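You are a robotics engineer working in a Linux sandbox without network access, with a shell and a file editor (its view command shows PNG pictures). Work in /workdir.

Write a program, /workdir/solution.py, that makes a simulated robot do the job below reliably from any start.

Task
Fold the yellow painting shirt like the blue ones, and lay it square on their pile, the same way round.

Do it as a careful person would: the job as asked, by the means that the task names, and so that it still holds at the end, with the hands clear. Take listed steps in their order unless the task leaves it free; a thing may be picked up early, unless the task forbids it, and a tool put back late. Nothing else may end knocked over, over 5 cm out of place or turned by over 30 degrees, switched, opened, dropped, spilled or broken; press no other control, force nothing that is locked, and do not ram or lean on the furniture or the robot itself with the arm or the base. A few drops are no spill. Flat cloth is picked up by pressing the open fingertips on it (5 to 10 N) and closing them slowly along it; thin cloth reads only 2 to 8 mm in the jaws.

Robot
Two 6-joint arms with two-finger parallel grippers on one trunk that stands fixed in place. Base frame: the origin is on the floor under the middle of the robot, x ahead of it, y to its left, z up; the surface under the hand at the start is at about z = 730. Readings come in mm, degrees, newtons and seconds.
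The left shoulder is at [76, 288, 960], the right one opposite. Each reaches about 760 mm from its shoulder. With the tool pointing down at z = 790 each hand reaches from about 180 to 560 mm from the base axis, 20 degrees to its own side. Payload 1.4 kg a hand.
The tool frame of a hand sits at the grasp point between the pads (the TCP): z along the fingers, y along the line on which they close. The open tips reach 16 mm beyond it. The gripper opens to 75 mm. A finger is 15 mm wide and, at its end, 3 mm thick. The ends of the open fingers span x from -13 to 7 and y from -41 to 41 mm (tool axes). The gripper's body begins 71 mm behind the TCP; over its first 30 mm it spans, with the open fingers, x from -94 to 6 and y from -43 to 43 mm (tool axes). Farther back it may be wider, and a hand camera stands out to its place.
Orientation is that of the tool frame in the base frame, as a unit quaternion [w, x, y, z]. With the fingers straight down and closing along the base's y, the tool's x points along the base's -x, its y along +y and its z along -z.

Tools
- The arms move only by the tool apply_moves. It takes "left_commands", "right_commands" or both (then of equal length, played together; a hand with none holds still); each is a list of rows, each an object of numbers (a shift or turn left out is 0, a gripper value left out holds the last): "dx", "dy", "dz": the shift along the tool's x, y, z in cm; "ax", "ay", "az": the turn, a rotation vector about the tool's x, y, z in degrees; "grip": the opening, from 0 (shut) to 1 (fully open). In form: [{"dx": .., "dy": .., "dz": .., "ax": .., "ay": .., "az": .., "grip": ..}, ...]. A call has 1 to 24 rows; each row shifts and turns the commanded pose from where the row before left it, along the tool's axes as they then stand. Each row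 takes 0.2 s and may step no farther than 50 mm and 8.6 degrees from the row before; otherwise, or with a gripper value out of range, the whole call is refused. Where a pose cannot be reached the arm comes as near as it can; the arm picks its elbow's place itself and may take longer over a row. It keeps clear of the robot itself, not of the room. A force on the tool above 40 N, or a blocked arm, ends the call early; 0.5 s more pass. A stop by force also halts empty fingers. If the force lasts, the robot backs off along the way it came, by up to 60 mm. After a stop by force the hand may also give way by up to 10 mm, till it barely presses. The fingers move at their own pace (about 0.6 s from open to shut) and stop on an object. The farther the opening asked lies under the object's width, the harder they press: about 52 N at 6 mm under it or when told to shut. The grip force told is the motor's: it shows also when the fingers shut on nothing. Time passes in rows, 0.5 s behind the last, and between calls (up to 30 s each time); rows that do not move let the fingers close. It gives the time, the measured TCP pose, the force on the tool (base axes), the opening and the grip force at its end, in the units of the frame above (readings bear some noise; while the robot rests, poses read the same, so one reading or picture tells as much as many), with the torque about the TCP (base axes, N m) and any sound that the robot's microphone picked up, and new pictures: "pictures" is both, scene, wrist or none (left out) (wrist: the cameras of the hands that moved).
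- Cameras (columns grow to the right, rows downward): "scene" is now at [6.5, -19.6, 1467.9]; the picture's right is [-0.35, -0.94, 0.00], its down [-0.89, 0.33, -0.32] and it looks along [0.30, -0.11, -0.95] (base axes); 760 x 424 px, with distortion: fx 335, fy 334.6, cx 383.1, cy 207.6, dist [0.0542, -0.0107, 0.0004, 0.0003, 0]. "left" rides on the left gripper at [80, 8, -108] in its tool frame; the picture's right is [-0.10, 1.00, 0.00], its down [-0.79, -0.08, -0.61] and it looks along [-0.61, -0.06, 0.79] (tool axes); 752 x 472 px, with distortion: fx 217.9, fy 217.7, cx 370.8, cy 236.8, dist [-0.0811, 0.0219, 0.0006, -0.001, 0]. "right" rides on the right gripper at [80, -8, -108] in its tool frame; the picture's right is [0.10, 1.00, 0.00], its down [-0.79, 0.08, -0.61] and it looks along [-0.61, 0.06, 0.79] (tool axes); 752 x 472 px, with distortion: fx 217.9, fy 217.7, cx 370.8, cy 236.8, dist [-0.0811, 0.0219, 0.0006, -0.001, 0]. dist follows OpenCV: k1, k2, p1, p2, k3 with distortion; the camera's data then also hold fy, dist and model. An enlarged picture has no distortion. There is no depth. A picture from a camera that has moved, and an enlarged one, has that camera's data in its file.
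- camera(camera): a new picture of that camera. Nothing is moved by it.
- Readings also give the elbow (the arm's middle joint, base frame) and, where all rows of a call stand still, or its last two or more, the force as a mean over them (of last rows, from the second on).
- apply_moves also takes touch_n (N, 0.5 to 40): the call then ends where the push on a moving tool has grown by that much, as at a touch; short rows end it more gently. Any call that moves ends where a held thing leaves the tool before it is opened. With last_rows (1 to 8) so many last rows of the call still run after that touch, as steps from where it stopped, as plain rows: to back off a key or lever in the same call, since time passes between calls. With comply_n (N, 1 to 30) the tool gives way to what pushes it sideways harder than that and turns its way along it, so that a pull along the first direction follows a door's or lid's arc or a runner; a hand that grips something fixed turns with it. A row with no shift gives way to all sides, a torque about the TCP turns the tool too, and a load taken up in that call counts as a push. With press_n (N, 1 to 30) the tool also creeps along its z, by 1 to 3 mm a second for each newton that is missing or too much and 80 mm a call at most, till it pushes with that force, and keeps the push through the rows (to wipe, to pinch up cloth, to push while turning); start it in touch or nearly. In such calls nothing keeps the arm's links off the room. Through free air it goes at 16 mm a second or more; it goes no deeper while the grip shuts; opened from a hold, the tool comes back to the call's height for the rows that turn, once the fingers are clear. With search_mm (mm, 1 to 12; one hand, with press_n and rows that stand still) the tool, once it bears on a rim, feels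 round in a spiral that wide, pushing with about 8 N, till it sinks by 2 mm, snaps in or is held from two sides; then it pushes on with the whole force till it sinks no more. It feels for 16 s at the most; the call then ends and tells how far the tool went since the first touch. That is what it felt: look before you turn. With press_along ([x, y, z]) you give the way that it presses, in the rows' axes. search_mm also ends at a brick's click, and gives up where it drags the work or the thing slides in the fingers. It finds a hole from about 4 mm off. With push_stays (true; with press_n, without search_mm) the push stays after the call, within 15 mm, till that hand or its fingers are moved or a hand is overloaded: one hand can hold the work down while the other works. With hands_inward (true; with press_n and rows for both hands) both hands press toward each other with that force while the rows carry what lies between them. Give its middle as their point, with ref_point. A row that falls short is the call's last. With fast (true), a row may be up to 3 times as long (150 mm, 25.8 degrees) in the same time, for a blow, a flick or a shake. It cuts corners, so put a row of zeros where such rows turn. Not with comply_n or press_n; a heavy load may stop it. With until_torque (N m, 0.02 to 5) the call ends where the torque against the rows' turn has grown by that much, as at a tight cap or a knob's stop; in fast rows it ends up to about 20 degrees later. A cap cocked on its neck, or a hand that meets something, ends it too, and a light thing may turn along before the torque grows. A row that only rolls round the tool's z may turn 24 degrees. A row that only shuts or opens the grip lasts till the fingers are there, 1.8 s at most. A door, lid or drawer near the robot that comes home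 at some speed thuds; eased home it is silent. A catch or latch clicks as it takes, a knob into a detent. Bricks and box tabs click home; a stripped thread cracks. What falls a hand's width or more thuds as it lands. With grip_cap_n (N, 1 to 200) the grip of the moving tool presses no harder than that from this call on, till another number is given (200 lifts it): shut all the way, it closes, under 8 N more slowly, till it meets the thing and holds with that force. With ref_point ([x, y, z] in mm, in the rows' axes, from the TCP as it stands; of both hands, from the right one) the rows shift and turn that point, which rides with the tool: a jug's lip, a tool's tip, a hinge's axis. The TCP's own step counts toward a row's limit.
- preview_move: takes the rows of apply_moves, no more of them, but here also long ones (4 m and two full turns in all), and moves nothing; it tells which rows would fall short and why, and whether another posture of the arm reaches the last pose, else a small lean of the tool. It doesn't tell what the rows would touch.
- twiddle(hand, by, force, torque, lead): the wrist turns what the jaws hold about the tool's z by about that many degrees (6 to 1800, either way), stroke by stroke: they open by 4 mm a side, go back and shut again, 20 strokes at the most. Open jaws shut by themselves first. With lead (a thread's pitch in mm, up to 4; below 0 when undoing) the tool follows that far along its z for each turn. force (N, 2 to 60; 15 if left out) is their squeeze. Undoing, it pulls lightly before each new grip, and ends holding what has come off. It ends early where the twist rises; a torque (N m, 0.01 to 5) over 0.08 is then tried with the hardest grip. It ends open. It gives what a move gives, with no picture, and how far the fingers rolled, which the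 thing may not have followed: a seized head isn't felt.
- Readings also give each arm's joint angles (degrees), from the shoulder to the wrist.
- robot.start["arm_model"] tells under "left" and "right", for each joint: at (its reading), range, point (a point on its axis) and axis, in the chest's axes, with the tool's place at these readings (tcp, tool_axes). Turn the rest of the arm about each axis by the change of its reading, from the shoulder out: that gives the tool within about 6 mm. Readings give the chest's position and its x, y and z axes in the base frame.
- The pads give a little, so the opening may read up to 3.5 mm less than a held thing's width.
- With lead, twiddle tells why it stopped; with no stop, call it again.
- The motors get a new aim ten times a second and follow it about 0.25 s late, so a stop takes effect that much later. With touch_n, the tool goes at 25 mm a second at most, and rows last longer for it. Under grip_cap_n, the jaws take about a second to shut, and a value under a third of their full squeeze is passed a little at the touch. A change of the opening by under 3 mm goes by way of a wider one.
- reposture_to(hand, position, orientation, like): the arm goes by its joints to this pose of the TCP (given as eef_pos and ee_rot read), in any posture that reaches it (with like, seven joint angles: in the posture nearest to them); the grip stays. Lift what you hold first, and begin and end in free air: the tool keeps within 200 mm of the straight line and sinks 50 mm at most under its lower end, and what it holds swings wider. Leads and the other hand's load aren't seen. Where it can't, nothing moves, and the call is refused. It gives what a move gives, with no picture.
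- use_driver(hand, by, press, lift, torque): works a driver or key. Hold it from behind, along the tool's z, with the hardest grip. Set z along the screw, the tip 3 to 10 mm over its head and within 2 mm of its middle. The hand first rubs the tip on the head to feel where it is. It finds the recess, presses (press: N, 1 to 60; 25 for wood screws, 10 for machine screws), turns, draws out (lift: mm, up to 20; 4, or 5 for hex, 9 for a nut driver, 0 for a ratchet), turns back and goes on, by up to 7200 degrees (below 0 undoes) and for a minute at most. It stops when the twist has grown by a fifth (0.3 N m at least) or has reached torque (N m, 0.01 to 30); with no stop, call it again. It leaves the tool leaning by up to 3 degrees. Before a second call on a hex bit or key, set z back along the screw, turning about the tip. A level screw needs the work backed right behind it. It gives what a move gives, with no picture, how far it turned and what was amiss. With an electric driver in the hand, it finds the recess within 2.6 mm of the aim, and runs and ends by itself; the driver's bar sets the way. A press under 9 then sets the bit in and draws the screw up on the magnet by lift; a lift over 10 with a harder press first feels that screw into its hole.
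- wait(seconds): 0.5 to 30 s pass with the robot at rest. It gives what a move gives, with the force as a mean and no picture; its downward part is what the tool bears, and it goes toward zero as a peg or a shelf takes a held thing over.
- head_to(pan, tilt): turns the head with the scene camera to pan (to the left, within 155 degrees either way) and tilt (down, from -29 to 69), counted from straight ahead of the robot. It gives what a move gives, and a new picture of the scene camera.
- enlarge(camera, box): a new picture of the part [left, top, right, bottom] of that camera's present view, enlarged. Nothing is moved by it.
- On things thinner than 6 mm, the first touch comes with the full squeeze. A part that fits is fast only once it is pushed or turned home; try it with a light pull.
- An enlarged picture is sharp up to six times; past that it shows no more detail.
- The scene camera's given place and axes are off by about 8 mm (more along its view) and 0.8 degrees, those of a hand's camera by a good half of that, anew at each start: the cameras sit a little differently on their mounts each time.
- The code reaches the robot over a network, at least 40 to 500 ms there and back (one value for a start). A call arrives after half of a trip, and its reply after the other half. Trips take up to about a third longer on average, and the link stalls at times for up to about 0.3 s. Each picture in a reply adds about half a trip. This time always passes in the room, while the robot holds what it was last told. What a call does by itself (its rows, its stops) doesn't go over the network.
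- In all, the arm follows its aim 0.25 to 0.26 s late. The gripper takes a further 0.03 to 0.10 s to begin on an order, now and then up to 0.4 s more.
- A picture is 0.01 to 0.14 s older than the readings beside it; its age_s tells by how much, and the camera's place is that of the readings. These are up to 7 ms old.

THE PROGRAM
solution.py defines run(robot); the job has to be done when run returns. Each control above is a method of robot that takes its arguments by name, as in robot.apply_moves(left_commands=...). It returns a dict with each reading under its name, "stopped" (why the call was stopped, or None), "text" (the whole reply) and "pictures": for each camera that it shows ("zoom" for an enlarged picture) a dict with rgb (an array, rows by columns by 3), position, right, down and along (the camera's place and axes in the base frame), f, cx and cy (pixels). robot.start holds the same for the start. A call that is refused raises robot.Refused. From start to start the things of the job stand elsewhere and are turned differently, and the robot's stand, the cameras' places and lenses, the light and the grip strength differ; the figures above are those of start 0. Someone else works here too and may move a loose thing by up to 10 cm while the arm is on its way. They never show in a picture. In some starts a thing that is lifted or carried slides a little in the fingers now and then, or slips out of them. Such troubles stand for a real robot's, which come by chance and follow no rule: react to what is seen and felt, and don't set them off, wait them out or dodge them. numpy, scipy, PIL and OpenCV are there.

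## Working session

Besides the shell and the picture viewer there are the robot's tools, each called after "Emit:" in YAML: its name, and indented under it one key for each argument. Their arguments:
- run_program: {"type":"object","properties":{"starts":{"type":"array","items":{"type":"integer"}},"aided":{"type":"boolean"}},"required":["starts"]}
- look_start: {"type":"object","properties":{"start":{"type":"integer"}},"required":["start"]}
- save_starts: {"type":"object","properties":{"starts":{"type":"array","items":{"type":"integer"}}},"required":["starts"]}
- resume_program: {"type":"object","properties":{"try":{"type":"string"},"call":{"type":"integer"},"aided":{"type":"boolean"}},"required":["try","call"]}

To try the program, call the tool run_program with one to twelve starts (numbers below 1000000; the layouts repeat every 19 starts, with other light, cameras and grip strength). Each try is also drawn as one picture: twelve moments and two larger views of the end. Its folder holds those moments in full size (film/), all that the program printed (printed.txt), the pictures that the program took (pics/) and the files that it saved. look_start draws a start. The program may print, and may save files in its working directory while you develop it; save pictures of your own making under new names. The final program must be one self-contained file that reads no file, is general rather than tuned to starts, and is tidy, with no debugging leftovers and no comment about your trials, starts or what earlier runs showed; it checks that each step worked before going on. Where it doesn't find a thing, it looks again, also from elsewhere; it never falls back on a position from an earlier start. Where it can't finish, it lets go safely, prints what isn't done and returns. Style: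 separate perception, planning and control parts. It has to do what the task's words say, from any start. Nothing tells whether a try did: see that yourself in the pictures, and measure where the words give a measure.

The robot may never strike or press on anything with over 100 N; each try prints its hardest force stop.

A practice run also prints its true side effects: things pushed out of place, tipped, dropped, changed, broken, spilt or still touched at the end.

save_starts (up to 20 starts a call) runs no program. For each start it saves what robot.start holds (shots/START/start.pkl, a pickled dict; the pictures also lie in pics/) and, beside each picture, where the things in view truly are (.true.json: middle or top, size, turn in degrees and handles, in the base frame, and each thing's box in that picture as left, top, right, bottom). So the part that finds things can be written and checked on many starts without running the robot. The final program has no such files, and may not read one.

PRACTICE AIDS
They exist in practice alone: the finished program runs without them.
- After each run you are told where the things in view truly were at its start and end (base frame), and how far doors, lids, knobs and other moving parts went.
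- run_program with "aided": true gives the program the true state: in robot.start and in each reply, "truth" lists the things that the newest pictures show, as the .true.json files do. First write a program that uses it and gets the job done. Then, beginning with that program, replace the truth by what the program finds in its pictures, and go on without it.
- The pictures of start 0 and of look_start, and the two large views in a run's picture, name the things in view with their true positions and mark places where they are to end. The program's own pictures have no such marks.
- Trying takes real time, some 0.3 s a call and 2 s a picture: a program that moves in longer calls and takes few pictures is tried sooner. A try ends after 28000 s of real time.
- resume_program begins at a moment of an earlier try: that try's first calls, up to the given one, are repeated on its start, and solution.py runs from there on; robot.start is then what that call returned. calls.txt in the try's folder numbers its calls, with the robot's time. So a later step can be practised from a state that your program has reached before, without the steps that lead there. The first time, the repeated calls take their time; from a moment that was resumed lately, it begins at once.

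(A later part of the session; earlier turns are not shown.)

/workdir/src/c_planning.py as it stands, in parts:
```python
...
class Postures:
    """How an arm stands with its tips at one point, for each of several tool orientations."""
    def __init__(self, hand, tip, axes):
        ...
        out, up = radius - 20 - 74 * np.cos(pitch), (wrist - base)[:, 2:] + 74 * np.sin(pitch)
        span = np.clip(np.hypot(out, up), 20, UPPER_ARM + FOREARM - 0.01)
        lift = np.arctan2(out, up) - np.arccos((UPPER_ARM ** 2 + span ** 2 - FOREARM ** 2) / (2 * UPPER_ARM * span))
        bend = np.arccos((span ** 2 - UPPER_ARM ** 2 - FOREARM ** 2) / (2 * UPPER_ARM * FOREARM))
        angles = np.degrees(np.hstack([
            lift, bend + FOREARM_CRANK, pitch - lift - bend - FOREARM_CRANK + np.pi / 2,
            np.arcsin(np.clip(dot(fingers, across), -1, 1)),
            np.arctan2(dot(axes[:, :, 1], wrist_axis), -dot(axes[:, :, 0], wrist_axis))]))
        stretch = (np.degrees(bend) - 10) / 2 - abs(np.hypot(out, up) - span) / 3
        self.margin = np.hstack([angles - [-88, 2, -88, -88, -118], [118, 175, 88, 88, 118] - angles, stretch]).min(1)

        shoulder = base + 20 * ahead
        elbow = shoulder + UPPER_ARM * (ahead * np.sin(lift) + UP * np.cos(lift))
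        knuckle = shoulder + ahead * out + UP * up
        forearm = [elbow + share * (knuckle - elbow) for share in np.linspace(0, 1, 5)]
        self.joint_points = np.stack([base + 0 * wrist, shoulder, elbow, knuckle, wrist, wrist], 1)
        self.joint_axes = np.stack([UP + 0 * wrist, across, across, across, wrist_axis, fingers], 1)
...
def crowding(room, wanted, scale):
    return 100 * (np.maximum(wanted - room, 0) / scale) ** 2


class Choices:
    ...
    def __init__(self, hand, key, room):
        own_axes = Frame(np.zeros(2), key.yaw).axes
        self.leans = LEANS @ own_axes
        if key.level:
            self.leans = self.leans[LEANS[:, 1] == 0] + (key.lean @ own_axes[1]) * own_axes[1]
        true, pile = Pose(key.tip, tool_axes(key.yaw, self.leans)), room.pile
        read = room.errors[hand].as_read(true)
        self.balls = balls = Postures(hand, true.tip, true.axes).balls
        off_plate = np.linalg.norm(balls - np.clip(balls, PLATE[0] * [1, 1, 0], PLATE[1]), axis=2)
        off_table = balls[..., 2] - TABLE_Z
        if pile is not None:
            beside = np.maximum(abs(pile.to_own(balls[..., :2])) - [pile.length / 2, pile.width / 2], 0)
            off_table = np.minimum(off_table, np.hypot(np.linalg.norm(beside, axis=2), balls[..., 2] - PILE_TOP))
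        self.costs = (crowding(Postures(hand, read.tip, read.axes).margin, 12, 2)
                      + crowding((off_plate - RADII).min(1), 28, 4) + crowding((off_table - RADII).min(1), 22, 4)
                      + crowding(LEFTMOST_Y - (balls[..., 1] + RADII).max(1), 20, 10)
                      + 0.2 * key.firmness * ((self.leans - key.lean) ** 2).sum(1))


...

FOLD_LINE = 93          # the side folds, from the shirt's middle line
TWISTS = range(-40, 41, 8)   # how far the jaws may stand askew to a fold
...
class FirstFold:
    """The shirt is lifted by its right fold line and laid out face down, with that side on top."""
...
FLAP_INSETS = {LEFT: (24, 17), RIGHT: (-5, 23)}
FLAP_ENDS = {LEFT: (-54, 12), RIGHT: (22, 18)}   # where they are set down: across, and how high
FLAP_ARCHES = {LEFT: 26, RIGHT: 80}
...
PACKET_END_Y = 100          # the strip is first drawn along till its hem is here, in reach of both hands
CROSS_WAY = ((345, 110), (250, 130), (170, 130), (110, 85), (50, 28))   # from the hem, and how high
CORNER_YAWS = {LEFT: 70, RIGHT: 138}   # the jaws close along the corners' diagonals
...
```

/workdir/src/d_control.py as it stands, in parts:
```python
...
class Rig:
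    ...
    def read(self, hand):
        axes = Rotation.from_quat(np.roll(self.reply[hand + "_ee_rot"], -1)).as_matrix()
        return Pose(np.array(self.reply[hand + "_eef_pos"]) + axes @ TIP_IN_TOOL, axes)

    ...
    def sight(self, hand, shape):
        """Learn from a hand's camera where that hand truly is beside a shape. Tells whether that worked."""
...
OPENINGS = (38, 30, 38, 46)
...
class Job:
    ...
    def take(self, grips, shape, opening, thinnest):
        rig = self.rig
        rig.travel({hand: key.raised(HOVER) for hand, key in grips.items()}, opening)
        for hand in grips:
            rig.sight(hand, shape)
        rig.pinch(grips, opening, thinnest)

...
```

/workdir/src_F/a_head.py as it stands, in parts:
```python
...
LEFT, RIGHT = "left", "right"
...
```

```bash
cd /workdir && cat src/d_control.py; cat dev/tail.py; cat dev/build.sh; cat dev/var.py
```

```text
# ======================================================================================
# Control: the robot
# ======================================================================================

FULL_OPENING = 75.0
HEAD_PAN, HEAD_TILT = -8, 60
TABLE_AREA = ((200, -600), (740, 440))
HOVER = 70
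WIGGLE = 0.12


class Rig:
    """The robot: what its hands were last told, what they read, and how far that is from the truth."""

    def __init__(self, robot):
        self.robot, self.reply = robot, robot.start
        self.told = {hand: self.read(hand) for hand in BOTH}
        self.adrift = set()   # the hands that fell short of what they were told
        self.scene = None
        self.scene_shift = np.zeros(3)
        self.errors = {hand: HandError(hand) for hand in BOTH}
        self.room = Room(self.errors)

    # ---- readings

    def read(self, hand):
        axes = Rotation.from_quat(np.roll(self.reply[hand + "_ee_rot"], -1)).as_matrix()
        return Pose(np.array(self.reply[hand + "_eef_pos"]) + axes @ TIP_IN_TOOL, axes)

    def opening(self, hand):
        return self.reply[hand + "_width"]

    def blockers(self, camera):
        return np.vstack([sight_blockers(hand, self.read(hand), self.opening(hand), hand == camera) for hand in BOTH])

    # ---- looking

    def turn_head(self, pan, tilt):
        self.scene = View(self.robot.head_to(pan=pan, tilt=tilt)["pictures"]["scene"])

    def look(self, points):
        """An enlarged scene picture of the table round these points."""
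        (x0, y0), (x1, y1) = np.min(points, 0), np.max(points, 0)
        corners = self.scene.pixels([(x, y, TABLE_Z + 20) for x in (x0, x1) for y in (y0, y1)])
        size = np.array(self.scene.rgb.shape[1::-1])
        box = np.r_[np.clip(corners.min(0) - 16, 0, size - 40), np.clip(corners.max(0) + 16, 40, size)]
        view = View(self.robot.enlarge(camera="scene", box=[int(edge) for edge in box])["pictures"]["zoom"])
        view.position += self.scene_shift
        return view

    def sight(self, hand, shape):
        """Learn from a hand's camera where that hand truly is beside a shape. Tells whether that worked."""
        view, read, error = View(self.robot.camera(camera=hand)["pictures"][hand]), self.read(hand), self.errors[hand]
        if error.camera is None and self.opening(hand) > 60:
            error.camera = camera_shift(view, read, self.opening(hand))
        if error.camera is not None:
            view.position += read.axes @ error.camera
        guess, turn, balls = error.as_true(read), error.turn(read), self.blockers(hand)
        view.position, view.axes = guess.tip + turn @ (view.position - read.tip), view.axes @ turn.T
        balls[:, :3] = guess.tip + (balls[:, :3] - read.tip) @ turn.T
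        doubt = FIRST_DOUBT if not error.sightings else FLAT_DOUBT if np.ptp(shape.heights) < 5 else THICK_DOUBT
        true, fitting = locate_hand(view, guess, shape, balls, doubt)
        if fitting > 0.6:
            error.learn(read, true)
        return fitting > 0.6

    # ---- moving

    def play(self, rows, fast=False):
        """Send rows for one hand or both. Gives None, or why they were stopped."""
        for first in range(0, len(next(iter(rows.values()))), 24):
            self.reply = self.robot.apply_moves(fast=fast, **{hand + "_commands": part[first:first + 24]
                                                   for hand, part in rows.items()})
            self.adrift |= {hand for hand in rows if hand + " hand out of reach" in self.reply["text"]}
            if self.reply["stopped"]:
                self.told.update({hand: self.read(hand) for hand in rows})
                return self.reply["stopped"]
        return None

    def go_through(self, poses, stride, opening=None, pushes=False):
        """Move through poses as read; each hand's list begins with the pose it was last told."""
        fast = stride > 46
        rows = rows_for(poses, stride, 20 if fast else 7.5)
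        if opening is not None:
            for part in rows.values():
                part[0]["grip"] = opening / FULL_OPENING
        self.told.update({hand: way[-1] for hand, way in poses.items()})
        hindrance = self.play(rows, fast)
        if hindrance:
            raise Trouble(hindrance)
        if self.adrift and not pushes:
            missed = max(np.linalg.norm(self.told[hand].tip - self.read(hand).tip) for hand in self.adrift)
            self.told.update({hand: self.read(hand) for hand in self.adrift})
            self.adrift = set()
            if missed > 35:
                raise Trouble("a place was out of reach")

    def route(self, keys):
        """The poses to ask for so that the true fingertips pass through keys."""
        ways = plan_route({hand: self.errors[hand].as_true(self.told[hand]) for hand in BOTH}, keys, self.room)
        return {hand: [self.told[hand], *map(self.errors[hand].as_read, way[1:])] for hand, way in ways.items()}

    def follow(self, keys, stride, opening=None):
        self.go_through(self.route(keys), stride, opening)

    def here(self, hand):
        return key_of(self.errors[hand].as_true(self.told[hand]))

    def travel(self, goal, opening=None):
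        """Move empty hands to a key, high over everything on the table."""
        keys = [{hand: self.here(hand).toward(key, share) for hand, key in goal.items()} for share in (0.03, 0.88)]
        near_plate = min(k.tip[0] for key in keys for k in key.values()) < PLATE[1, 0] + 60
        height = PLATE[1, 2] + 45 if near_plate else PILE_TOP + 90
        keys = [{hand: replace(k, tip=np.maximum(k.tip, (PLATE[1, 0] + 60, -np.inf, height))) for hand, k in key.items()}
                for key in keys]
        self.follow(keys + [goal], 46, opening)

    def park(self):
        away = {hand: key for hand, key in PARKED.items() if np.linalg.norm(self.here(hand).tip - key.tip) > 25}
        if away:
            self.travel(away)

    # ---- gripping

    def press(self, grips, opening, force):
        """Set the open fingertips down on the cloth, level, and push with this force."""
        ways = self.route([{hand: key.raised(height) for hand, key in grips.items()} for height in (20, 0)])
        aims = {hand: way[-1] for hand, way in ways.items()}
        for hand, aim in aims.items():
            ways[hand][-2:] = [Pose(aim.tip + 20 * UP, aim.axes), aim, pushing(hand, Pose(aim.tip - 3 * UP, aim.axes), 3)]
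        self.go_through(ways, 13, opening, pushes=True)
        self.go_through({hand: [self.told[hand], pushing(hand, Pose(at(aim.tip, self.read(hand).tip[2]), aim.axes), force)]
                         for hand, aim in aims.items()}, 12, pushes=True)
        return aims

    def shut(self, aims, opening):
        """Close the jaws slowly along the cloth, and take the push off."""
        rows = [{"grip": float(grip), "dz": WIGGLE * (-1) ** i}
                for i, grip in enumerate(np.linspace(opening / FULL_OPENING, 0, 5)[1:])]
        if self.play({hand: rows for hand in aims}):
            self.play({hand: [{"grip": 0.0}] for hand in aims})
        self.go_through({hand: [self.told[hand], Pose(aim.tip + 12 * UP, aim.axes)] for hand, aim in aims.items()}, 25)

    def pinch(self, grips, opening, thinnest):
        """Pinch up cloth at each grip; a hand that got too little tries again, wider and harder."""
        for attempt in range(4):
            wide = opening + 5 * attempt
            self.shut(self.press(grips, wide, 7 + attempt), wide)
            grips = {hand: key for hand, key in grips.items() if self.opening(hand) < thinnest - 0.2 * attempt}
            if not grips:
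                return
        raise Trouble("the cloth could not be pinched up")

    def carry(self, keys, stride):
        self.follow(keys, stride)
        if min(self.opening(hand) for hand in keys[0]) < 0.5:
            raise Trouble("the cloth slipped out of the fingers")

    def let_go(self, hands, stroke):
        """Open the jaws while they stroke the cloth's edge outward, and draw them off."""
        self.follow([{hand: replace(self.here(hand), tip=self.here(hand).tip + at(stroke, 0), firmness=10)
                      for hand in hands}], max(4, np.linalg.norm(stroke) / 5), 28)
        self.follow([{hand: replace(self.here(hand), firmness=3,
                                    tip=self.here(hand).tip - back * self.told[hand].axes[:, 2] + height * UP)
                      for hand in hands} for back, height in ((22, 4), (35, 22), (45, 60))], 20)


# ======================================================================================
# Control: the job
# ======================================================================================

FLAT = (CLOTH_Z,)
STRIP_HEIGHTS = (CLOTH_Z + 1, CLOTH_Z + 9)
PACKET_HEIGHTS = (CLOTH_Z + 3, CLOTH_Z + 18)
PILE_HEIGHTS = (TABLE_Z + 8, TABLE_Z + 22, PILE_TOP - 5)
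OPENINGS = (38, 30, 38, 46)
STROKES = (10, 42, 30, 10)


class Job:
    def __init__(self, robot):
        self.rig = Rig(robot)

    def survey(self):
        rig = self.rig
        rig.park()
        view = rig.look(TABLE_AREA)
        rig.room.pile = fit_rectangle(find_cloth(view, BLUE_HUE, PILE_HEIGHTS), 0)
        return rig.look(find_cloth(view, YELLOW_HUE, FLAT).outline)

    def take(self, grips, shape, opening, thinnest):
        rig = self.rig
        rig.travel({hand: key.raised(HOVER) for hand, key in grips.items()}, opening)
        for hand in grips:
            rig.sight(hand, shape)
        rig.pinch(grips, opening, thinnest)

    def fold_first_side(self, view):
        rig = self.rig
        _, scale, _ = fit_cut(SHIRT_CUT, find_cloth(view, YELLOW_HUE, FLAT), view, rig.blockers("scene"))
        shift = view.axes[2] * (view.position[2] - CLOTH_Z) * (1 / scale - 1) / view.axes[2, 2]
        rig.scene_shift += shift
        view.position += shift
        seen = find_cloth(view, YELLOW_HUE, FLAT)
        shirt, _, _ = fit_cut(SHIRT_CUT, seen, view, rig.blockers("scene"))
        shape = Shape(YELLOW_HUE, FLAT, [shirt.to_base(SHIRT_CUT)], seen.holes)
        plan = FirstFold(shirt, rig.room)
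        middle = shirt.to_base((150, 0))
        rig.travel({hand: Key(at((350, middle[1] / 2 + y), 880), 0) for hand, y in zip(BOTH, (110, -110))}, FULL_OPENING)
        for hand in BOTH:
            rig.sight(hand, shape)
        self.take(plan.grips, shape, OPENINGS[0], 2.1)
        rig.carry(plan.lift(), 34)
        rig.carry(plan.lay(), 26)
        rig.let_go(BOTH, STROKES[0] * plan.outward)

    def fold_second_side(self, view):
        rig = self.rig
        shape = find_cloth(view, YELLOW_HUE, (CLOTH_Z, CLOTH_Z + 4))
        plan = SecondFold(fit_cut(HALF_FOLDED_CUT, shape, view, rig.blockers("scene"))[0], shape.outline, rig.room)
        self.take(plan.grips, shape, OPENINGS[1], 1.2)
        rig.carry(plan.lay(), 26)
        rig.let_go(BOTH, STROKES[1] * plan.outward)

    def fold_across(self, view):
        rig = self.rig
        shape = find_cloth(view, YELLOW_HUE, STRIP_HEIGHTS)
        plan = CrossFold(fit_rectangle(shape, -90), rig.room)
        self.take(plan.grips, shape, OPENINGS[2], 2.1)
        rig.carry(plan.lay(), 26)
        rig.let_go(BOTH, STROKES[2] * plan.outward)

    def stack(self, view):
        rig = self.rig
        shape = find_cloth(view, YELLOW_HUE, PACKET_HEIGHTS)
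        blue = find_cloth(rig.look(rig.room.pile.origin + [[-130], [130]]), BLUE_HUE, PILE_HEIGHTS)
        pile = fit_rectangle(blue, 0)
        rig.travel({RIGHT: Key(at(pile.origin, 900), -40)}, FULL_OPENING)
        before = rig.errors[RIGHT].tip
        rig.sight(RIGHT, blue)
        at_pile, rig.errors[RIGHT].tip = rig.errors[RIGHT].tip, before
        plan = Tow(fit_rectangle(shape, 90), rig.room)
        self.take(plan.grips, shape, OPENINGS[3], 2.5)
        pile.origin = pile.origin + (rig.errors[RIGHT].tip - at_pile)[:2]
        way = plan.onto(pile)
        for part in (way[:5], way[5:8], way[8:]):
            rig.carry(part, 22)
            rig.look(part[-1][RIGHT].tip[:2] + [[-200, -120], [260, 340]])
        rig.let_go(BOTH, -STROKES[3] * unit(pile.heading))

    def run(self):
        self.rig.turn_head(HEAD_PAN, HEAD_TILT)
        for step in (self.fold_first_side, self.fold_second_side, self.fold_across, self.stack)[STEPS]:
            step(self.survey())
        self.survey()


STEPS = slice(0, 4)


def run(robot):
    Job(robot).run()


# ---------------- development wrapper
np.set_printoptions(precision=1,suppress=True,linewidth=200)
_LOG=[]
def _log(*a): _LOG.append(' '.join(map(str,a)))
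_HEM=[(174.5,-93.5),(185,96),(240.5,8.5),(258.5,13.5),(209,-4),(258,85.5),(198.5,-24),(189,70.5),(230,50.5),(187.5,108),(219,135.5),(212.5,54),(215,-93),(183,181),(241,28.5),(177.5,41.5),(274,91),(229.5,170),(249,53)]
class _Spy:
    def __init__(s,r): s.r=r;s.start=r.start;s.Refused=r.Refused;s.n=0;s.T=[]
    def __getattr__(s,name):
        def f(**k):
            import sys
            r=getattr(s.r,name)(**k);s.n+=1;fr=sys._getframe(1);tags=[]
            while fr and len(tags)<7: tags.append(fr.f_code.co_name);fr=fr.f_back
            tags=[t for t in tags if t not in('play','go_through','follow','run','<dictcomp>','<genexpr>','<listcomp>')][:2]
            if name=='apply_moves':
                _log(s.n,'%.0fs'%r['t'],'/'.join(tags),*[f"| {h[0]} {np.round(r[h+'_eef_pos'])} F{np.round(r[h+'_contact_force'])} w{r[h+'_width']}" for h in BOTH if h+'_commands' in k])
                for l in r['text'].split('\n'):
                    if not l.startswith(('t:','left_','right_','chest','head pan','right joints','left joints','pictures')): _log('      >',l[:200])
            if name=='enlarge':
                for t in r.get('truth',[]):
                    if 'yellow' in t['name']: s.T.append((s.n,t,[(u['centre'][:2],u['yaw']) for u in r['truth'] if 'folded' in u['name'] and u['centre'][2]>750]))
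            return r
        return f
def _wrap(name,show):
    g=globals()[name]
    def f(*a,**k):
        r=g(*a,**k);_log('    ',name,show(r,*a));return r
    globals()[name]=f
_wrap('locate_hand',lambda r,v,g,*a:'%s %s q%.2f'%(r[0].tip-g.tip,Rotation.from_matrix(r[0].axes@g.axes.T).as_rotvec(degrees=True),r[1]))
_wrap('fit_rectangle',lambda r,s,*a:'%s %s h%.1f %.0fx%.0f'%('Y' if s.hue==YELLOW_HUE else 'B',r.origin,r.heading,r.length,r.width))
_wrap('fit_cut',lambda r,*a:'%s h%.1f s%.3f q%.2f'%(r[0].origin,r[0].heading,r[1],r[2]))
_wrap('camera_shift',lambda r,*a:r)
_survey=Job.survey
_STATE=None
def _s(self,*a):
    global _STATE
    r=self.rig
    if _STATE:
        r.scene_shift=np.array(_STATE[0])
        for h,v in zip(BOTH,_STATE[1]): e=r.errors[h];e.tip,e.wrist,e.camera=map(np.array,v);e.sightings=3
        _STATE=None
    v=_survey(self,*a)
    try: _log('_STATE=',[r.scene_shift.round(1).tolist(),[[e.tip.round(1).tolist(),e.wrist.round(3).tolist(),e.camera.round(1).tolist()] for e in r.errors.values()]])
    except Exception: pass
    return v
Job.survey=_s
_SEEN=[];_sight=Rig.sight;_lh=locate_hand;_press=Rig.press;_CUR={}
def _sg(self,hand,shape,pressed=None):
    _CUR.update(hand=hand,shape=shape,read=self.read(hand),pressed=pressed);return _sight(self,hand,shape)
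def locate_hand(view,guess,shape,balls,doubt):
    r=_lh(view,guess,shape,balls,doubt);v=dict(view.__dict__);v['rgb']=cv2.imencode('.png',view.rgb)[1]
    _SEEN.append(dict(hand=_CUR['hand'],pressed=_CUR['pressed'],read=(_CUR['read'].tip,_CUR['read'].axes),view=v,guess=(guess.tip,guess.axes),shape=(shape.hue,shape.heights,[shape.outline],shape.holes),balls=balls,doubt=doubt));return r
def _pr(self,grips,*a):
    import copy
    r=_press(self,grips,*a)
    for h in grips if PRESSED else ():
        e=copy.copy(self.errors[h]);_sg(self,h,_CUR['shape'],grips[h].tip);self.errors[h]=e
    return r
Rig.sight=_sg;Rig.press=_pr;PRESSED=True
_run=run
def run(robot):
    import pickle,traceback
    y=[t for t in robot.start.get('truth',[]) if 'yellow' in t['name']]
    if y:
        lay=int(np.linalg.norm(np.array(_HEM)-np.mean(y[0]['own_corners'][:2],0)[:2],axis=1).argmin());v=_VARIANTS.get(lay,{});globals().update(v);_log('layout',lay,v)
    spy=_Spy(robot)
    try: _run(spy)
    except Exception: _log(traceback.format_exc());print(traceback.format_exc()[-300:])
    finally:
        if hasattr(robot,'twiddle'): open('log.txt','w').write('\n'.join(_LOG)+'\n');pickle.dump(spy.T,open('truth.pkl','wb'));pickle.dump(_SEEN,open('seen.pkl','wb'))
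cd /workdir; cat src/a_head.py src/b_perception.py src/c_planning.py src/d_control.py > solution.py
if [ "$1" != final ]; then cat dev/tail.py dev/var.py >> solution.py; fi
_VARIANTS={}
```

```bash
cd /workdir && ls dev runs; cat dev/dryall.sh dev/dryflow.py dev/pick.sh dev/z.py dev/tr.py dev/m.py; ls runs/018*; 
```

```text
dev:
build.sh
cal.py
camerr.py
dry.py
dry2.py
dryall.sh
dryflow.py
e1.py
e10.py
e2.py
e3.py
e4.py
e5.py
e6.py
e7.py
e8.py
e9.py
ik.py
kin.py
lib0.py
m.py
mod.py
o.py
pick.sh
plan0.py
seen.py
selfc.py
selffit.py
tail.py
tr.py
var.py
vis.py
z.py

runs:
002_start1
003_start0
004_start3
005_start3
005_start4
005_start8
006_start11
006_start18
006_start3
006_start4
006_start6
006_start8
007_start1
007_start10
007_start11
007_start18
007_start3
007_start4
007_start6
007_start8
008_start11
008_start12
008_start18
008_start2
008_start3
008_start4
009_start1
009_start2
010_start1
010_start2
010_start3
010_start4
011_start1
011_start2
011_start3
012_start0
012_start13
012_start17
012_start3
012_start5
012_start8
013_start12
013_start13
013_start17
013_start3
013_start5
013_start8
014_start3
015_start0
016_start0
016_start13
016_start16
016_start17
016_start3
016_start8
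017_start19
017_start20
017_start21
017_start23
017_start25
017_start26
018_start19
018_start22
018_start24
018_start26
018_start32
018_start35
019_start26
cd /workdir; export OMP_NUM_THREADS=1
python3 dev/dry2.py ${1:-0 1 2 3 4 5 6 7 8 9} > /tmp/a.txt 2>&1 & python3 dev/dry2.py ${2:-10 11 12 13 14 15 16 17 18} > /tmp/b.txt 2>&1; wait; cat /tmp/a.txt /tmp/b.txt | awk '{k=$1" "$2" "$3} k!=p{print} {p=k}'
plan=FirstFold(shirt,rig.room)
out.append('A%d %s'%(plan.cost,[int(round(k.yaw-shirt.heading)) for k in plan.grips.values()]))
def take(g): rig.travel({h:k.raised(HOVER) for h,k in g.items()},40);rig.pinch(g,40,2)
def leans(): out[0]+=' '+''.join(str(key_of(rig.told[h]).lean.round().astype(int)) for h in BOTH)
def show(n,c): out[0]+=' | %s%d %s'%(n,c.cost,''.join('(%d %d %s)'%(k.tip[0],k.yaw,k.lean.round().astype(int)) for k in c.grips.values()))
f.tag='park';rig.park()
f.tag='look';rig.travel({hand: Key(at((350, shirt.origin[1] / 2 + y), 880), 0) for hand, y in zip(BOTH, (110, -110))})
f.tag='take1';take(plan.grips)
f.tag='lift';rig.carry(plan.lift(),34);f.tag='out';rig.carry(plan.lay(),26);leans()
f.tag='letgo1';rig.let_go(BOTH,10*plan.outward);f.tag='park1';rig.park()
half=Frame(FIRST_FOLD_PLACE.to_base((-212,-93)),FIRST_FOLD_PLACE.heading)
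for n,c in ((2,SecondFold(half,half.to_base(HALF_FOLDED_CUT*.98),rig.room)),(3,CrossFold(Rectangle(half.to_base((216,0)),half.heading,432,176),rig.room))) if ALL else ():
    show('',c);f.tag='take%d'%n;take(c.grips);f.tag='lay%d'%n;rig.carry(c.lay(),26);leans();f.tag='letgo%d'%n;rig.let_go(BOTH,40*c.outward);f.tag='park%d'%n;rig.park()
f.tag='pile';rig.travel({RIGHT: Key(at(pile.origin, 900), -40)})
c=Tow(Rectangle(half.to_base((half.origin[1]-PACKET_END_Y+95,0)),half.heading+180,218,178),rig.room);show('T',c)
f.tag='take4';take(c.grips);f.tag='tow';rig.carry(c.onto(pile),22);leans()
f.tag='letgo4';rig.let_go(BOTH,-10*unit(0));f.tag='park4';rig.park()
# pick.sh run "starts" "indices of zoom pictures (1-based, $ = last)"
for s in $2; do for i in $3; do ls /workdir/runs/$1_start$s/pics/*zoom.png | sed -n "${i}p" | sed 's,/workdir/,,'; done; done
import sys,os,glob;sys.path.insert(0,'/workdir/dev')
from vis import *
# z.py cols half_x half_y mm/px z files : ortho crops centred on the yellow cloth
cols=int(sys.argv[1]);hx,hy,s,z=map(float,sys.argv[2:6]);out=[]
if os.path.exists('/workdir/pics/m.png'): os.remove('/workdir/pics/m.png')
for f in sys.argv[6:]:
    p=load(f);c=ortho(p,z,(150,750),(-700,500),3);h=cv2.cvtColor(c,cv2.COLOR_BGR2HSV).astype(int)
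    m=cv2.morphologyEx(((abs(h[...,0]-24)<6)&(h[...,1]>140)&(h[...,2]>70)).astype(np.uint8),cv2.MORPH_OPEN,np.ones((5,5)));r,q=np.nonzero(m)
    x,y=(750-3*r.mean(),500-3*q.mean()) if len(r) else (400,0);x,y=round(x),round(y)
    c=ortho(p,z,(x-hx,x+hx),(y-hy,y+hy),s);p=f.split('/');lab=p[1][:3]+'/'+p[1].split('start')[-1]+' '+p[-1][:3]+' %d,%d'%(x,y)
    cv2.putText(c,lab,(3,12),0,.42,(0,0,0),3);cv2.putText(c,lab,(3,12),0,.42,(255,255,255),1);out.append(c)
while len(out)%cols: out.append(out[0]*0)
cv2.imwrite('/workdir/pics/m.png',np.vstack([np.hstack(out[i:i+cols]) for i in range(0,len(out),cols)]))
import sys,pickle,numpy as np,glob,re
np.set_printoptions(precision=0,suppress=True,linewidth=200)
for d in sys.argv[1:]:
    T=pickle.load(open(d+'/truth.pkl','rb'));print(d);last=None
    for n,t,*p in T:
        c=np.array(t['own_corners']).astype(int)
        if t['lies_open']>.95 or (last is not None and abs(c-last).max()<2): continue
        last=c;print(' ',n,'hem',c[0],c[1],'d%.0f'%np.linalg.norm(c[0]-c[1]),'slv',c[2],c[3],'neck',np.array(t['neck']).astype(int),'top',int(t['top_z']),*p)
import sys,cv2,numpy as np,glob
# montage: m.py cols scale files...
import os
if os.path.exists("/workdir/pics/m.png"): os.remove("/workdir/pics/m.png")
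cols=int(sys.argv[1]);sc=float(sys.argv[2]);fs=[f for f in sys.argv[3:] if os.path.exists(f)]
ims=[cv2.imread(f) for f in fs];W=max(i.shape[1] for i in ims);Hh=max(i.shape[0] for i in ims)
out=[]
for f,i in zip(fs,ims):
    c=np.zeros((Hh,W,3),np.uint8);c[:i.shape[0],:i.shape[1]]=i;c=cv2.resize(c,None,fx=sc,fy=sc,interpolation=cv2.INTER_AREA)
    p=f.split('/');lab=(p[1][:3]+'/'+p[1].split('start')[-1]+' ' if p[0]=='runs' else '')+p[-1][:-4]
    cv2.putText(c,lab,(3,12),0,.42,(0,0,0),3);cv2.putText(c,lab,(3,12),0,.42,(255,255,255),1);out.append(c)
while len(out)%cols: out.append(out[0]*0)
cv2.imwrite('/workdir/pics/m.png',np.vstack([np.hstack(out[i:i+cols]) for i in range(0,len(out),cols)]))
runs/018_start19:
calls.txt
film
film.png
log.txt
pics
printed.txt
seen.pkl
solution.py
truth.pkl

runs/018_start22:
calls.txt
film
film.png
log.txt
pics
printed.txt
seen.pkl
solution.py
truth.pkl

runs/018_start24:
calls.txt
film
film.png
log.txt
pics
printed.txt
seen.pkl
solution.py
truth.pkl

runs/018_start26:
calls.txt
film
film.png
log.txt
pics
printed.txt
seen.pkl
solution.py
truth.pkl

runs/018_start32:
calls.txt
film
film.png
log.txt
pics
printed.txt
seen.pkl
solution.py
truth.pkl

runs/018_start35:
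calls.txt
film
film.png
log.txt
pics
printed.txt
seen.pkl
solution.py
truth.pkl
```

View /workdir/start0/pics/000_scene.png

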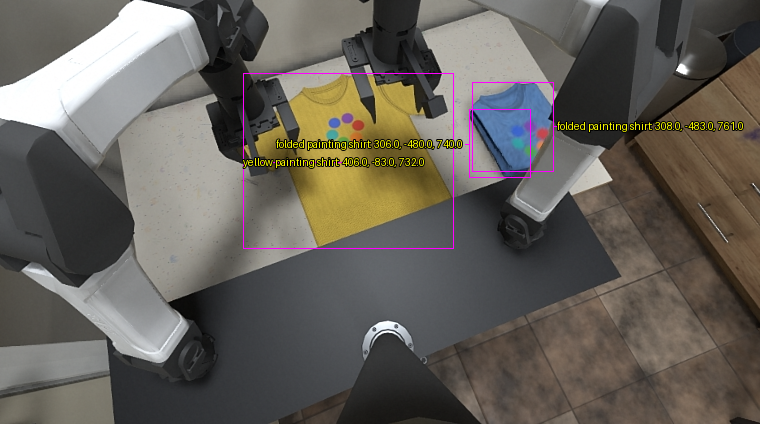

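```bash
cd /workdir && cat dev/dry2.py && python3 - <<'E'
import re
p='src/c_planning.py';s=open(p).read()
s=s.replace("stretch = (np.degrees(bend) - 10) / 2","stretch = (np.degrees(bend) - 16) / 2")
s=s.replace("""        self.balls = balls = Postures(hand, true.tip, true.axes).balls
""","""        arm = Postures(hand, true.tip, true.axes)
        self.balls = balls = arm.balls
""")
s=s.replace("crowding(Postures(hand, read.tip, read.axes).margin, 12, 2)","crowding(np.minimum(arm.margin, Postures(hand, read.tip, read.axes).margin), 12, 2)")
s=s.replace("FOLD_LINE = 93 ","FOLD_LINE = 96 ")
s=s.replace("FLAP_ENDS = {LEFT: (-54, 12), RIGHT: (22, 18)}","FLAP_ENDS = {LEFT: (-74, 12), RIGHT: (-8, 18)}")
s=s.replace("((345, 110), (250, 130), (170, 130), (110, 85), (50, 28))","((345, 110), (250, 130), (160, 130), (90, 85), (24, 28))")
open(p,'w').write(s)
p='src/d_control.py';s=open(p).read()
s=s.replace("""        plan = FirstFold(shirt, rig.room)
        middle""","""        middle""")
s=s.replace("""            rig.sight(hand, shape)
        self.take(plan.grips, shape, OPENINGS[0], 2.1)""","""            rig.sight(hand, shape)
        plan = FirstFold(shirt, rig.room)
        self.take(plan.grips, shape, OPENINGS[0], 2.1)""")
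open(p,'w').write(s)
E
sh dev/build.sh; time sh dev/dryall.sh
```

```text
# offline check of the motions: fake robot, fake perception
import sys,pickle,json,numpy as np,time
from scipy.spatial.transform import Rotation as Rot
np.set_printoptions(precision=0,suppress=True,linewidth=200)
def dry(st,over={},move=(0,0),quiet=False):
    import types;M=types.ModuleType('sol');sys.modules['sol']=M;G=M.__dict__
    exec(''.join(open(f'/workdir/src/{f}.py').read() for f in('a_head','b_perception','c_planning','d_control')),G)
    V={};exec(open('/workdir/dev/var.py').read(),V);G.update(V['_VARIANTS'].get(st,{}));G.update(over)
    T=json.load(open(f'/workdir/shots/{st}/pics/000_scene.true.json'))['things'];y=[t for t in T if 'yellow' in t['name']][0];pc=np.array([t for t in T if 'folded' in t['name']][0]['centre'][:2])
    c=np.array(y['own_corners'])[:,:2];o=(c[0]+c[1])/2;shirt=M.Frame(o+move,M.heading_of(np.array(y['neck'][:2])-o));pile=M.Rectangle(pc-[5,0],0,214,178);out=[]
    class Fake:
        def __init__(s):
            s.start=pickle.load(open(f'/workdir/shots/{st}/start.pkl','rb'));s.r=dict(s.start);s.c={h:(np.array(s.r[h+'_eef_pos']),Rot.from_quat(np.roll(s.r[h+'_ee_rot'],-1)).as_matrix()) for h in M.BOTH};s.tag=''
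        def apply_moves(s,left_commands=None,right_commands=None,**k):
            rows={h:v for h,v in(('left',left_commands),('right',right_commands)) if v};n=len(next(iter(rows.values())));w={};s.r=dict(s.r)
            def rec(k,v,lim,x=''):
                if v<lim and (k not in w or v<w[k][0]): w[k]=(v,x)
            for i in range(n):
                S={}
                for h in s.c:
                    p,R=s.c[h]
                    if h in rows:
                        r=rows[h][i];d=np.array([r.get(a,0)*10 for a in('dx','dy','dz')]);a=[r.get(a,0) for a in('ax','ay','az')];assert np.linalg.norm(d)<50*(1+2*k.get("fast",0)) and np.linalg.norm(a)<8.6*(1+2*k.get("fast",0))
                        p=p+R@d;R=R@Rot.from_rotvec(a,degrees=True).as_matrix();s.c[h]=(p,R)
                        if 'grip' in r: s.r[h+'_width']=max(r['grip']*75,5)
                    tip=p+R@M.TIP_IN_TOOL;low=tip[2]<728
                    if not low: s.r[h+'_eef_pos']=p;s.r[h+'_ee_rot']=np.roll(Rot.from_matrix(R).as_quat(),1)
                    A=M.Postures(h,tip,R);B=S[h]=A.balls[0];x=(tip,M.key_of(M.Pose(tip,R)).lean)
                    rec('ik'+h[0],A.margin[0],5,x);rec('slab'+h[0],(np.linalg.norm(B-np.clip(B,*M.PLATE),axis=1)-M.RADII).min(),15,x);rec('tab'+h[0],(B[:,2]-M.RADII).min()-730+50*low,10,x)
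                    rec('wall'+h[0],382+pc[0]-max((B[:,0]+M.RADII).max(),tip[0]+12),12,x);rec('door'+h[0],500-(B[:,1]+M.RADII).max(),10,x)
                rec('arms',(np.linalg.norm(S['left'][:,None]-S['right'],axis=2)-M.RADII-M.RADII[:,None]).min(),22,x)
            s.r['t']+=n*.2+.7
            if w: out.append('   !! %s '%s.tag+' '.join('%s %.0f %s%s'%(k,v[0],*v[1]) for k,v in w.items()))
            return s.r
    f=Fake();rig=M.Rig(f);rig.room.pile=pile;t0=time.time()
    exec(open('/workdir/dev/dryflow.py').read(),dict(G,f=f,rig=rig,shirt=shirt,pile=pile,out=out,ALL=st in(3,8,6)))
    print('== %d t%.0f cpu%.0f'%(st,f.r['t'],time.time()-t0),'\n'.join(out))
if __name__=='__main__':
    for st in sys.argv[1:] or range(19): dry(int(st))
== 0 t58 cpu22 A718 [32, 0] [13 -6][4 0] | T256 (413 -27 [ 29 -15])(542 41 [12 10]) [-16 -67][ 32 -12]
   !! tow ikl 3 [ 206. -418.  798.][-16. -67.] tabl 7 [ 206. -418.  798.][-16. -67.] slabl 7 [ 206. -418.  798.][-16. -67.]
   !! letgo4 ikl 0 [ 196. -418.  798.][-19. -65.] slabl 6 [ 196. -418.  798.][-19. -65.] tabl 7 [ 203. -418.  798.][-17. -66.]
   !! letgo4 slabl 13 [ 200. -405.  806.][-19. -65.]
== 1 t57 cpu21 A816 [24, 16] [13 -7][4 0] | T256 (413 -27 [ 29 -15])(542 41 [12 10]) [-22 -47][ 7 20]
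== 2 t57 cpu24 A281 [8, 8] [12 -5][4 0] | T256 (413 -27 [ 29 -15])(542 41 [12 10]) [  1 -68][ 29 -10]
   !! tow ikl 2 [ 398. -397.  834.][ 30. -75.]
   !! letgo4 ikl 3 [ 246. -418.  798.][ -3. -67.]
== 3 t102 cpu42 A639 [16, 16] [12 -8][4 0] | 0 (370 -97 [0 0])(246 83 [0 0]) [-20   2][-7  9] | 283 (406 -27 [ 29 -15])(533 41 [12 10]) [ 25 -48][38 12] | T256 (413 -27 [ 29 -15])(542 41 [12 10]) [  1 -68][ 29 -10]
   !! tow ikl 2 [ 398. -397.  834.][ 30. -75.]
   !! letgo4 ikl 3 [ 246. -418.  798.][ -3. -67.]
== 4 t58 cpu25 A422 [16, 0] [12 -8][4 0] | T256 (413 -27 [ 29 -15])(542 41 [12 10]) [-16 -67][ 32 -12]
   !! tow ikl 3 [ 206. -418.  798.][-16. -67.] tabl 7 [ 206. -418.  798.][-16. -67.] slabl 7 [ 206. -418.  798.][-16. -67.]
   !! letgo4 ikl 0 [ 196. -418.  798.][-19. -65.] slabl 6 [ 196. -418.  798.][-19. -65.] tabl 7 [ 203. -418.  798.][-17. -66.]
   !! letgo4 slabl 13 [ 200. -405.  806.][-19. -65.]
== 5 t59 cpu26 A3471 [32, 24] [13 -6][4 0] | T256 (413 -27 [ 29 -15])(542 41 [12 10]) [  8 -50][ 12 -11]
   !! take1 tabr 6 [643.  25. 729.][38. 21.]
== 6 t102 cpu41 A581 [24, 16] [13 -7][4 0] | 0 (370 -97 [0 0])(246 83 [0 0]) [-20   2][-7  9] | 283 (406 -27 [ 29 -15])(533 41 [12 10]) [ 25 -48][38 12] | T256 (413 -27 [ 29 -15])(542 41 [12 10]) [-16 -67][ 32 -12]
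   !! tow ikl 3 [ 206. -418.  798.][-16. -67.] tabl 7 [ 206. -418.  798.][-16. -67.] slabl 7 [ 206. -418.  798.][-16. -67.]
   !! letgo4 ikl 0 [ 196. -418.  798.][-19. -65.] slabl 6 [ 196. -418.  798.][-19. -65.] tabl 7 [ 203. -418.  798.][-17. -66.]
   !! letgo4 slabl 13 [ 200. -405.  806.][-19. -65.]
== 7 t58 cpu24 A608 [16, 8] [12 -8][4 0] | T256 (413 -27 [ 29 -15])(542 41 [12 10]) [  1 -43][-3  3]
== 8 t102 cpu40 A615 [16, 16] [12 -8][4 0] | 0 (370 -97 [0 0])(246 83 [0 0]) [-20   2][-7  9] | 283 (406 -27 [ 29 -15])(533 41 [12 10]) [ 25 -48][38 12] | T256 (413 -27 [ 29 -15])(542 41 [12 10]) [  1 -43][-3  3]
== 9 t57 cpu22 A747 [16, 24] [12 -8][4 0] | T256 (413 -27 [ 29 -15])(542 41 [12 10]) [-22 -47][ 7 20]
== 10 t57 cpu22 A558 [8, 16] [12 -5][4 0] | T256 (413 -27 [ 29 -15])(542 41 [12 10]) [  0 -34][-3  3]
== 11 t57 cpu22 A391 [8, 0] [12 -5][4 0] | T256 (413 -27 [ 29 -15])(542 41 [12 10]) [  1 -43][-3  3]
== 12 t58 cpu23 A601 [32, 0] [13 -6][4 0] | T256 (413 -27 [ 29 -15])(542 41 [12 10]) [  1 -68][ 29 -10]
   !! tow ikl 2 [ 398. -397.  834.][ 30. -75.]
   !! letgo4 ikl 3 [ 246. -418.  798.][ -3. -67.]
== 13 t58 cpu24 A1012 [16, 24] [12 -8][4 0] | T256 (413 -27 [ 29 -15])(542 41 [12 10]) [-21 -35][-6 11]
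== 14 t58 cpu25 A1309 [32, 16] [13 -6][4 0] | T256 (413 -27 [ 29 -15])(542 41 [12 10]) [  1 -43][-3  3]
== 15 t58 cpu25 A614 [0, -16] [12 -1][4 0] | T256 (413 -27 [ 29 -15])(542 41 [12 10]) [  0 -59][25 10]
   !! take1 arms 19 [573. -70. 802.][ 34. -11.]
== 16 t58 cpu24 A475 [0, 16] [12 -1][4 0] | T256 (413 -27 [ 29 -15])(542 41 [12 10]) [  8 -50][ 12 -11]
== 17 t57 cpu27 A1435 [16, 32] [12 -8][4 1] | T256 (413 -27 [ 29 -15])(542 41 [12 10]) [  0 -34][-3  3]
== 18 t58 cpu24 A382 [8, 8] [12 -5][4 0] | T256 (413 -27 [ 29 -15])(542 41 [12 10]) [  0 -59][25 10]
   !! take1 arms 21 [638. -77. 802.][40.  2.]
real	4m47.527s
user	8m6.404s
sys	0m8.391s
```

```bash
cd /workdir && cut -c1-210 runs/018_start26/log.txt | head -40; cat runs/019_start26/printed.txt | cut -c1-300 | head -30
```

```text
layout 7 {}
2 7s travel/park | l [269. 360. 980.] F[ 1. -0.  0.] w75.0 | r [ 157. -534.  980.] F[ 4. -2.  2.] w75.0
     fit_rectangle B [ 354.3 -377.7] h0.3 210x175
     fit_cut [200.1  71.3] h3.3 s0.992 q1.00
     fit_cut [197.8  72.4] h3.3 s1.000 q1.00
5 15s travel/fold_first_side | l [346. 152. 898.] F[-0.  0.  0.] w75.0 | r [345. -71. 898.] F[-5. -5. -1.] w75.0
     camera_shift [ 4.4  2.  -4.6]
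     locate_hand [6.8 6.3 2. ] [-2.9  1.5 -1.4] q1.00
     camera_shift [ 1.3 -1.  -4.8]
     locate_hand [ 1.1 17.8  6. ] [ 4.  -8.2 -0.4] q0.99
8 20s travel/take | l [221. -25. 819.] F[-3.  6.  1.] w38.1 | r [592. -15. 816.] F[ 8.  6. -0.] w38.1
     locate_hand [ 0.3 -0.8  1.5] [ 0.6 -0.7 -0.3] q0.98
     locate_hand [ 0.  -5.6 13. ] [ 0.7 -0.2  1.1] q1.00
11 24s press/_pr | l [225. -23. 746.] F[-1.  1.  4.] w38.1 | r [575. -19. 698.] F[2. 0. 0.] w38.1
12 26s press/_pr | l [224. -24. 749.] F[1. 0. 0.] w38.1 | r [585. -15. 683.] F[2. 1. 0.] w38.1
      > stops so far: 1
      > stopped in row 5 (right hand): the arm was blocked; the commanded pose is now the measured one
Traceback (most recent call last):
  File "solution.py", line 1057, in run
    try: _run(spy)
         ~~~~^^^^^
  File "solution.py", line 989, in run
    Job(robot).run()
    ~~~~~~~~~~~~~~^^
  File "solution.py", line 981, in run
    step(self.survey())
    ~~~~^^^^^^^^^^^^^^^
  File "solution.py", line 939, in fold_first_side
    self.take(plan.grips, shape, OPENINGS[0], 2.1)
    ~~~~~~~~~^^^^^^^^^^^^^^^^^^^^^^^^^^^^^^^^^^^^^
  File "solution.py", line 923, in take
    rig.pinch(grips, opening, thinnest)
    ~~~~~~~~~^^^^^^^^^^^^^^^^^^^^^^^^^^
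  File "solution.py", line 875, in pinch
    self.shut(self.press(grips, wide, 7 + attempt), wide)
              ~~~~~~~~~~^^^^^^^^^^^^^^^^^^^^^^^^^^
  File "solution.py", line 1045, in _pr
    r=_press(self,grips,*a)
  File "solution.py", line 859, in press
    self.go_through({hand: [self.told[hand], pushing(hand, Pose(at(aim.tip, self.read(hand).tip[2]), aim.axes), force)]
['right_eef_pos: [574.9, -18.9, 697.8]', 'right_ee_rot: [0.241, -0.05, 0.968, -0.039]', 'right_contact_force: [2.1, 1.2, 0.8]', 'right_wrist_torque: [0.02, 0.1, 0.07]', 'right_joint angles: [31.8, 85.0, 0.0, 30.1, 41.9, 107.1, 22.4]', "right joints allow a turn about the tool's z of: [90.0, -70.0]"]
['right_eef_pos: [583.4, -13.4, 740.3]', 'right_ee_rot: [0.259, -0.047, 0.964, -0.03]', 'right_contact_force: [2.3, 0.0, 0.5]', 'right_wrist_torque: [-0.03, -0.07, 0.06]', 'right_joint angles: [31.8, 80.6, 0.0, 30.1, 43.9, 107.0, 22.4]', "right joints allow a turn about the tool's z of: [90.0, -130.
['right_eef_pos: [578.6, -18.1, 750.0]', 'right_ee_rot: [0.247, -0.049, 0.967, -0.042]', 'right_contact_force: [7.8, 4.8, -1.3]', 'right_wrist_torque: [-0.06, 0.13, 0.07]', 'right_joint angles: [31.8, 80.9, 0.0, 26.8, 48.8, 107.5, 22.4]', "right joints allow a turn about the tool's z of: [90.0, -20.
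['right_eef_pos: [577.0, -31.6, 749.6]', 'right_ee_rot: [0.234, -0.05, 0.969, -0.062]', 'right_contact_force: [12.9, 3.6, -15.6]', 'right_wrist_torque: [0.23, -1.14, 0.63]', 'right_joint angles: [31.2, 82.2, 0.0, 24.1, 52.4, 108.8, 21.8]', "right joints allow a turn about the tool's z of: [90.0, -10
['right_eef_pos: [588.0, -41.3, 776.8]', 'right_ee_rot: [0.248, -0.047, 0.965, -0.068]', 'right_contact_force: [-5.2, -8.6, -11.9]', 'right_wrist_torque: [0.44, -1.74, 0.91]', 'right_joint angles: [30.1, 81.8, 0.0, 19.1, 56.3, 109.7, 20.6]', "right joints allow a turn about the tool's z of: [90.0, 0
```

```bash
cd /workdir && printf '_VARIANTS={}\nPRESSED=False\n' > dev/var.py && sh dev/build.sh
```

```text
(no output)
```

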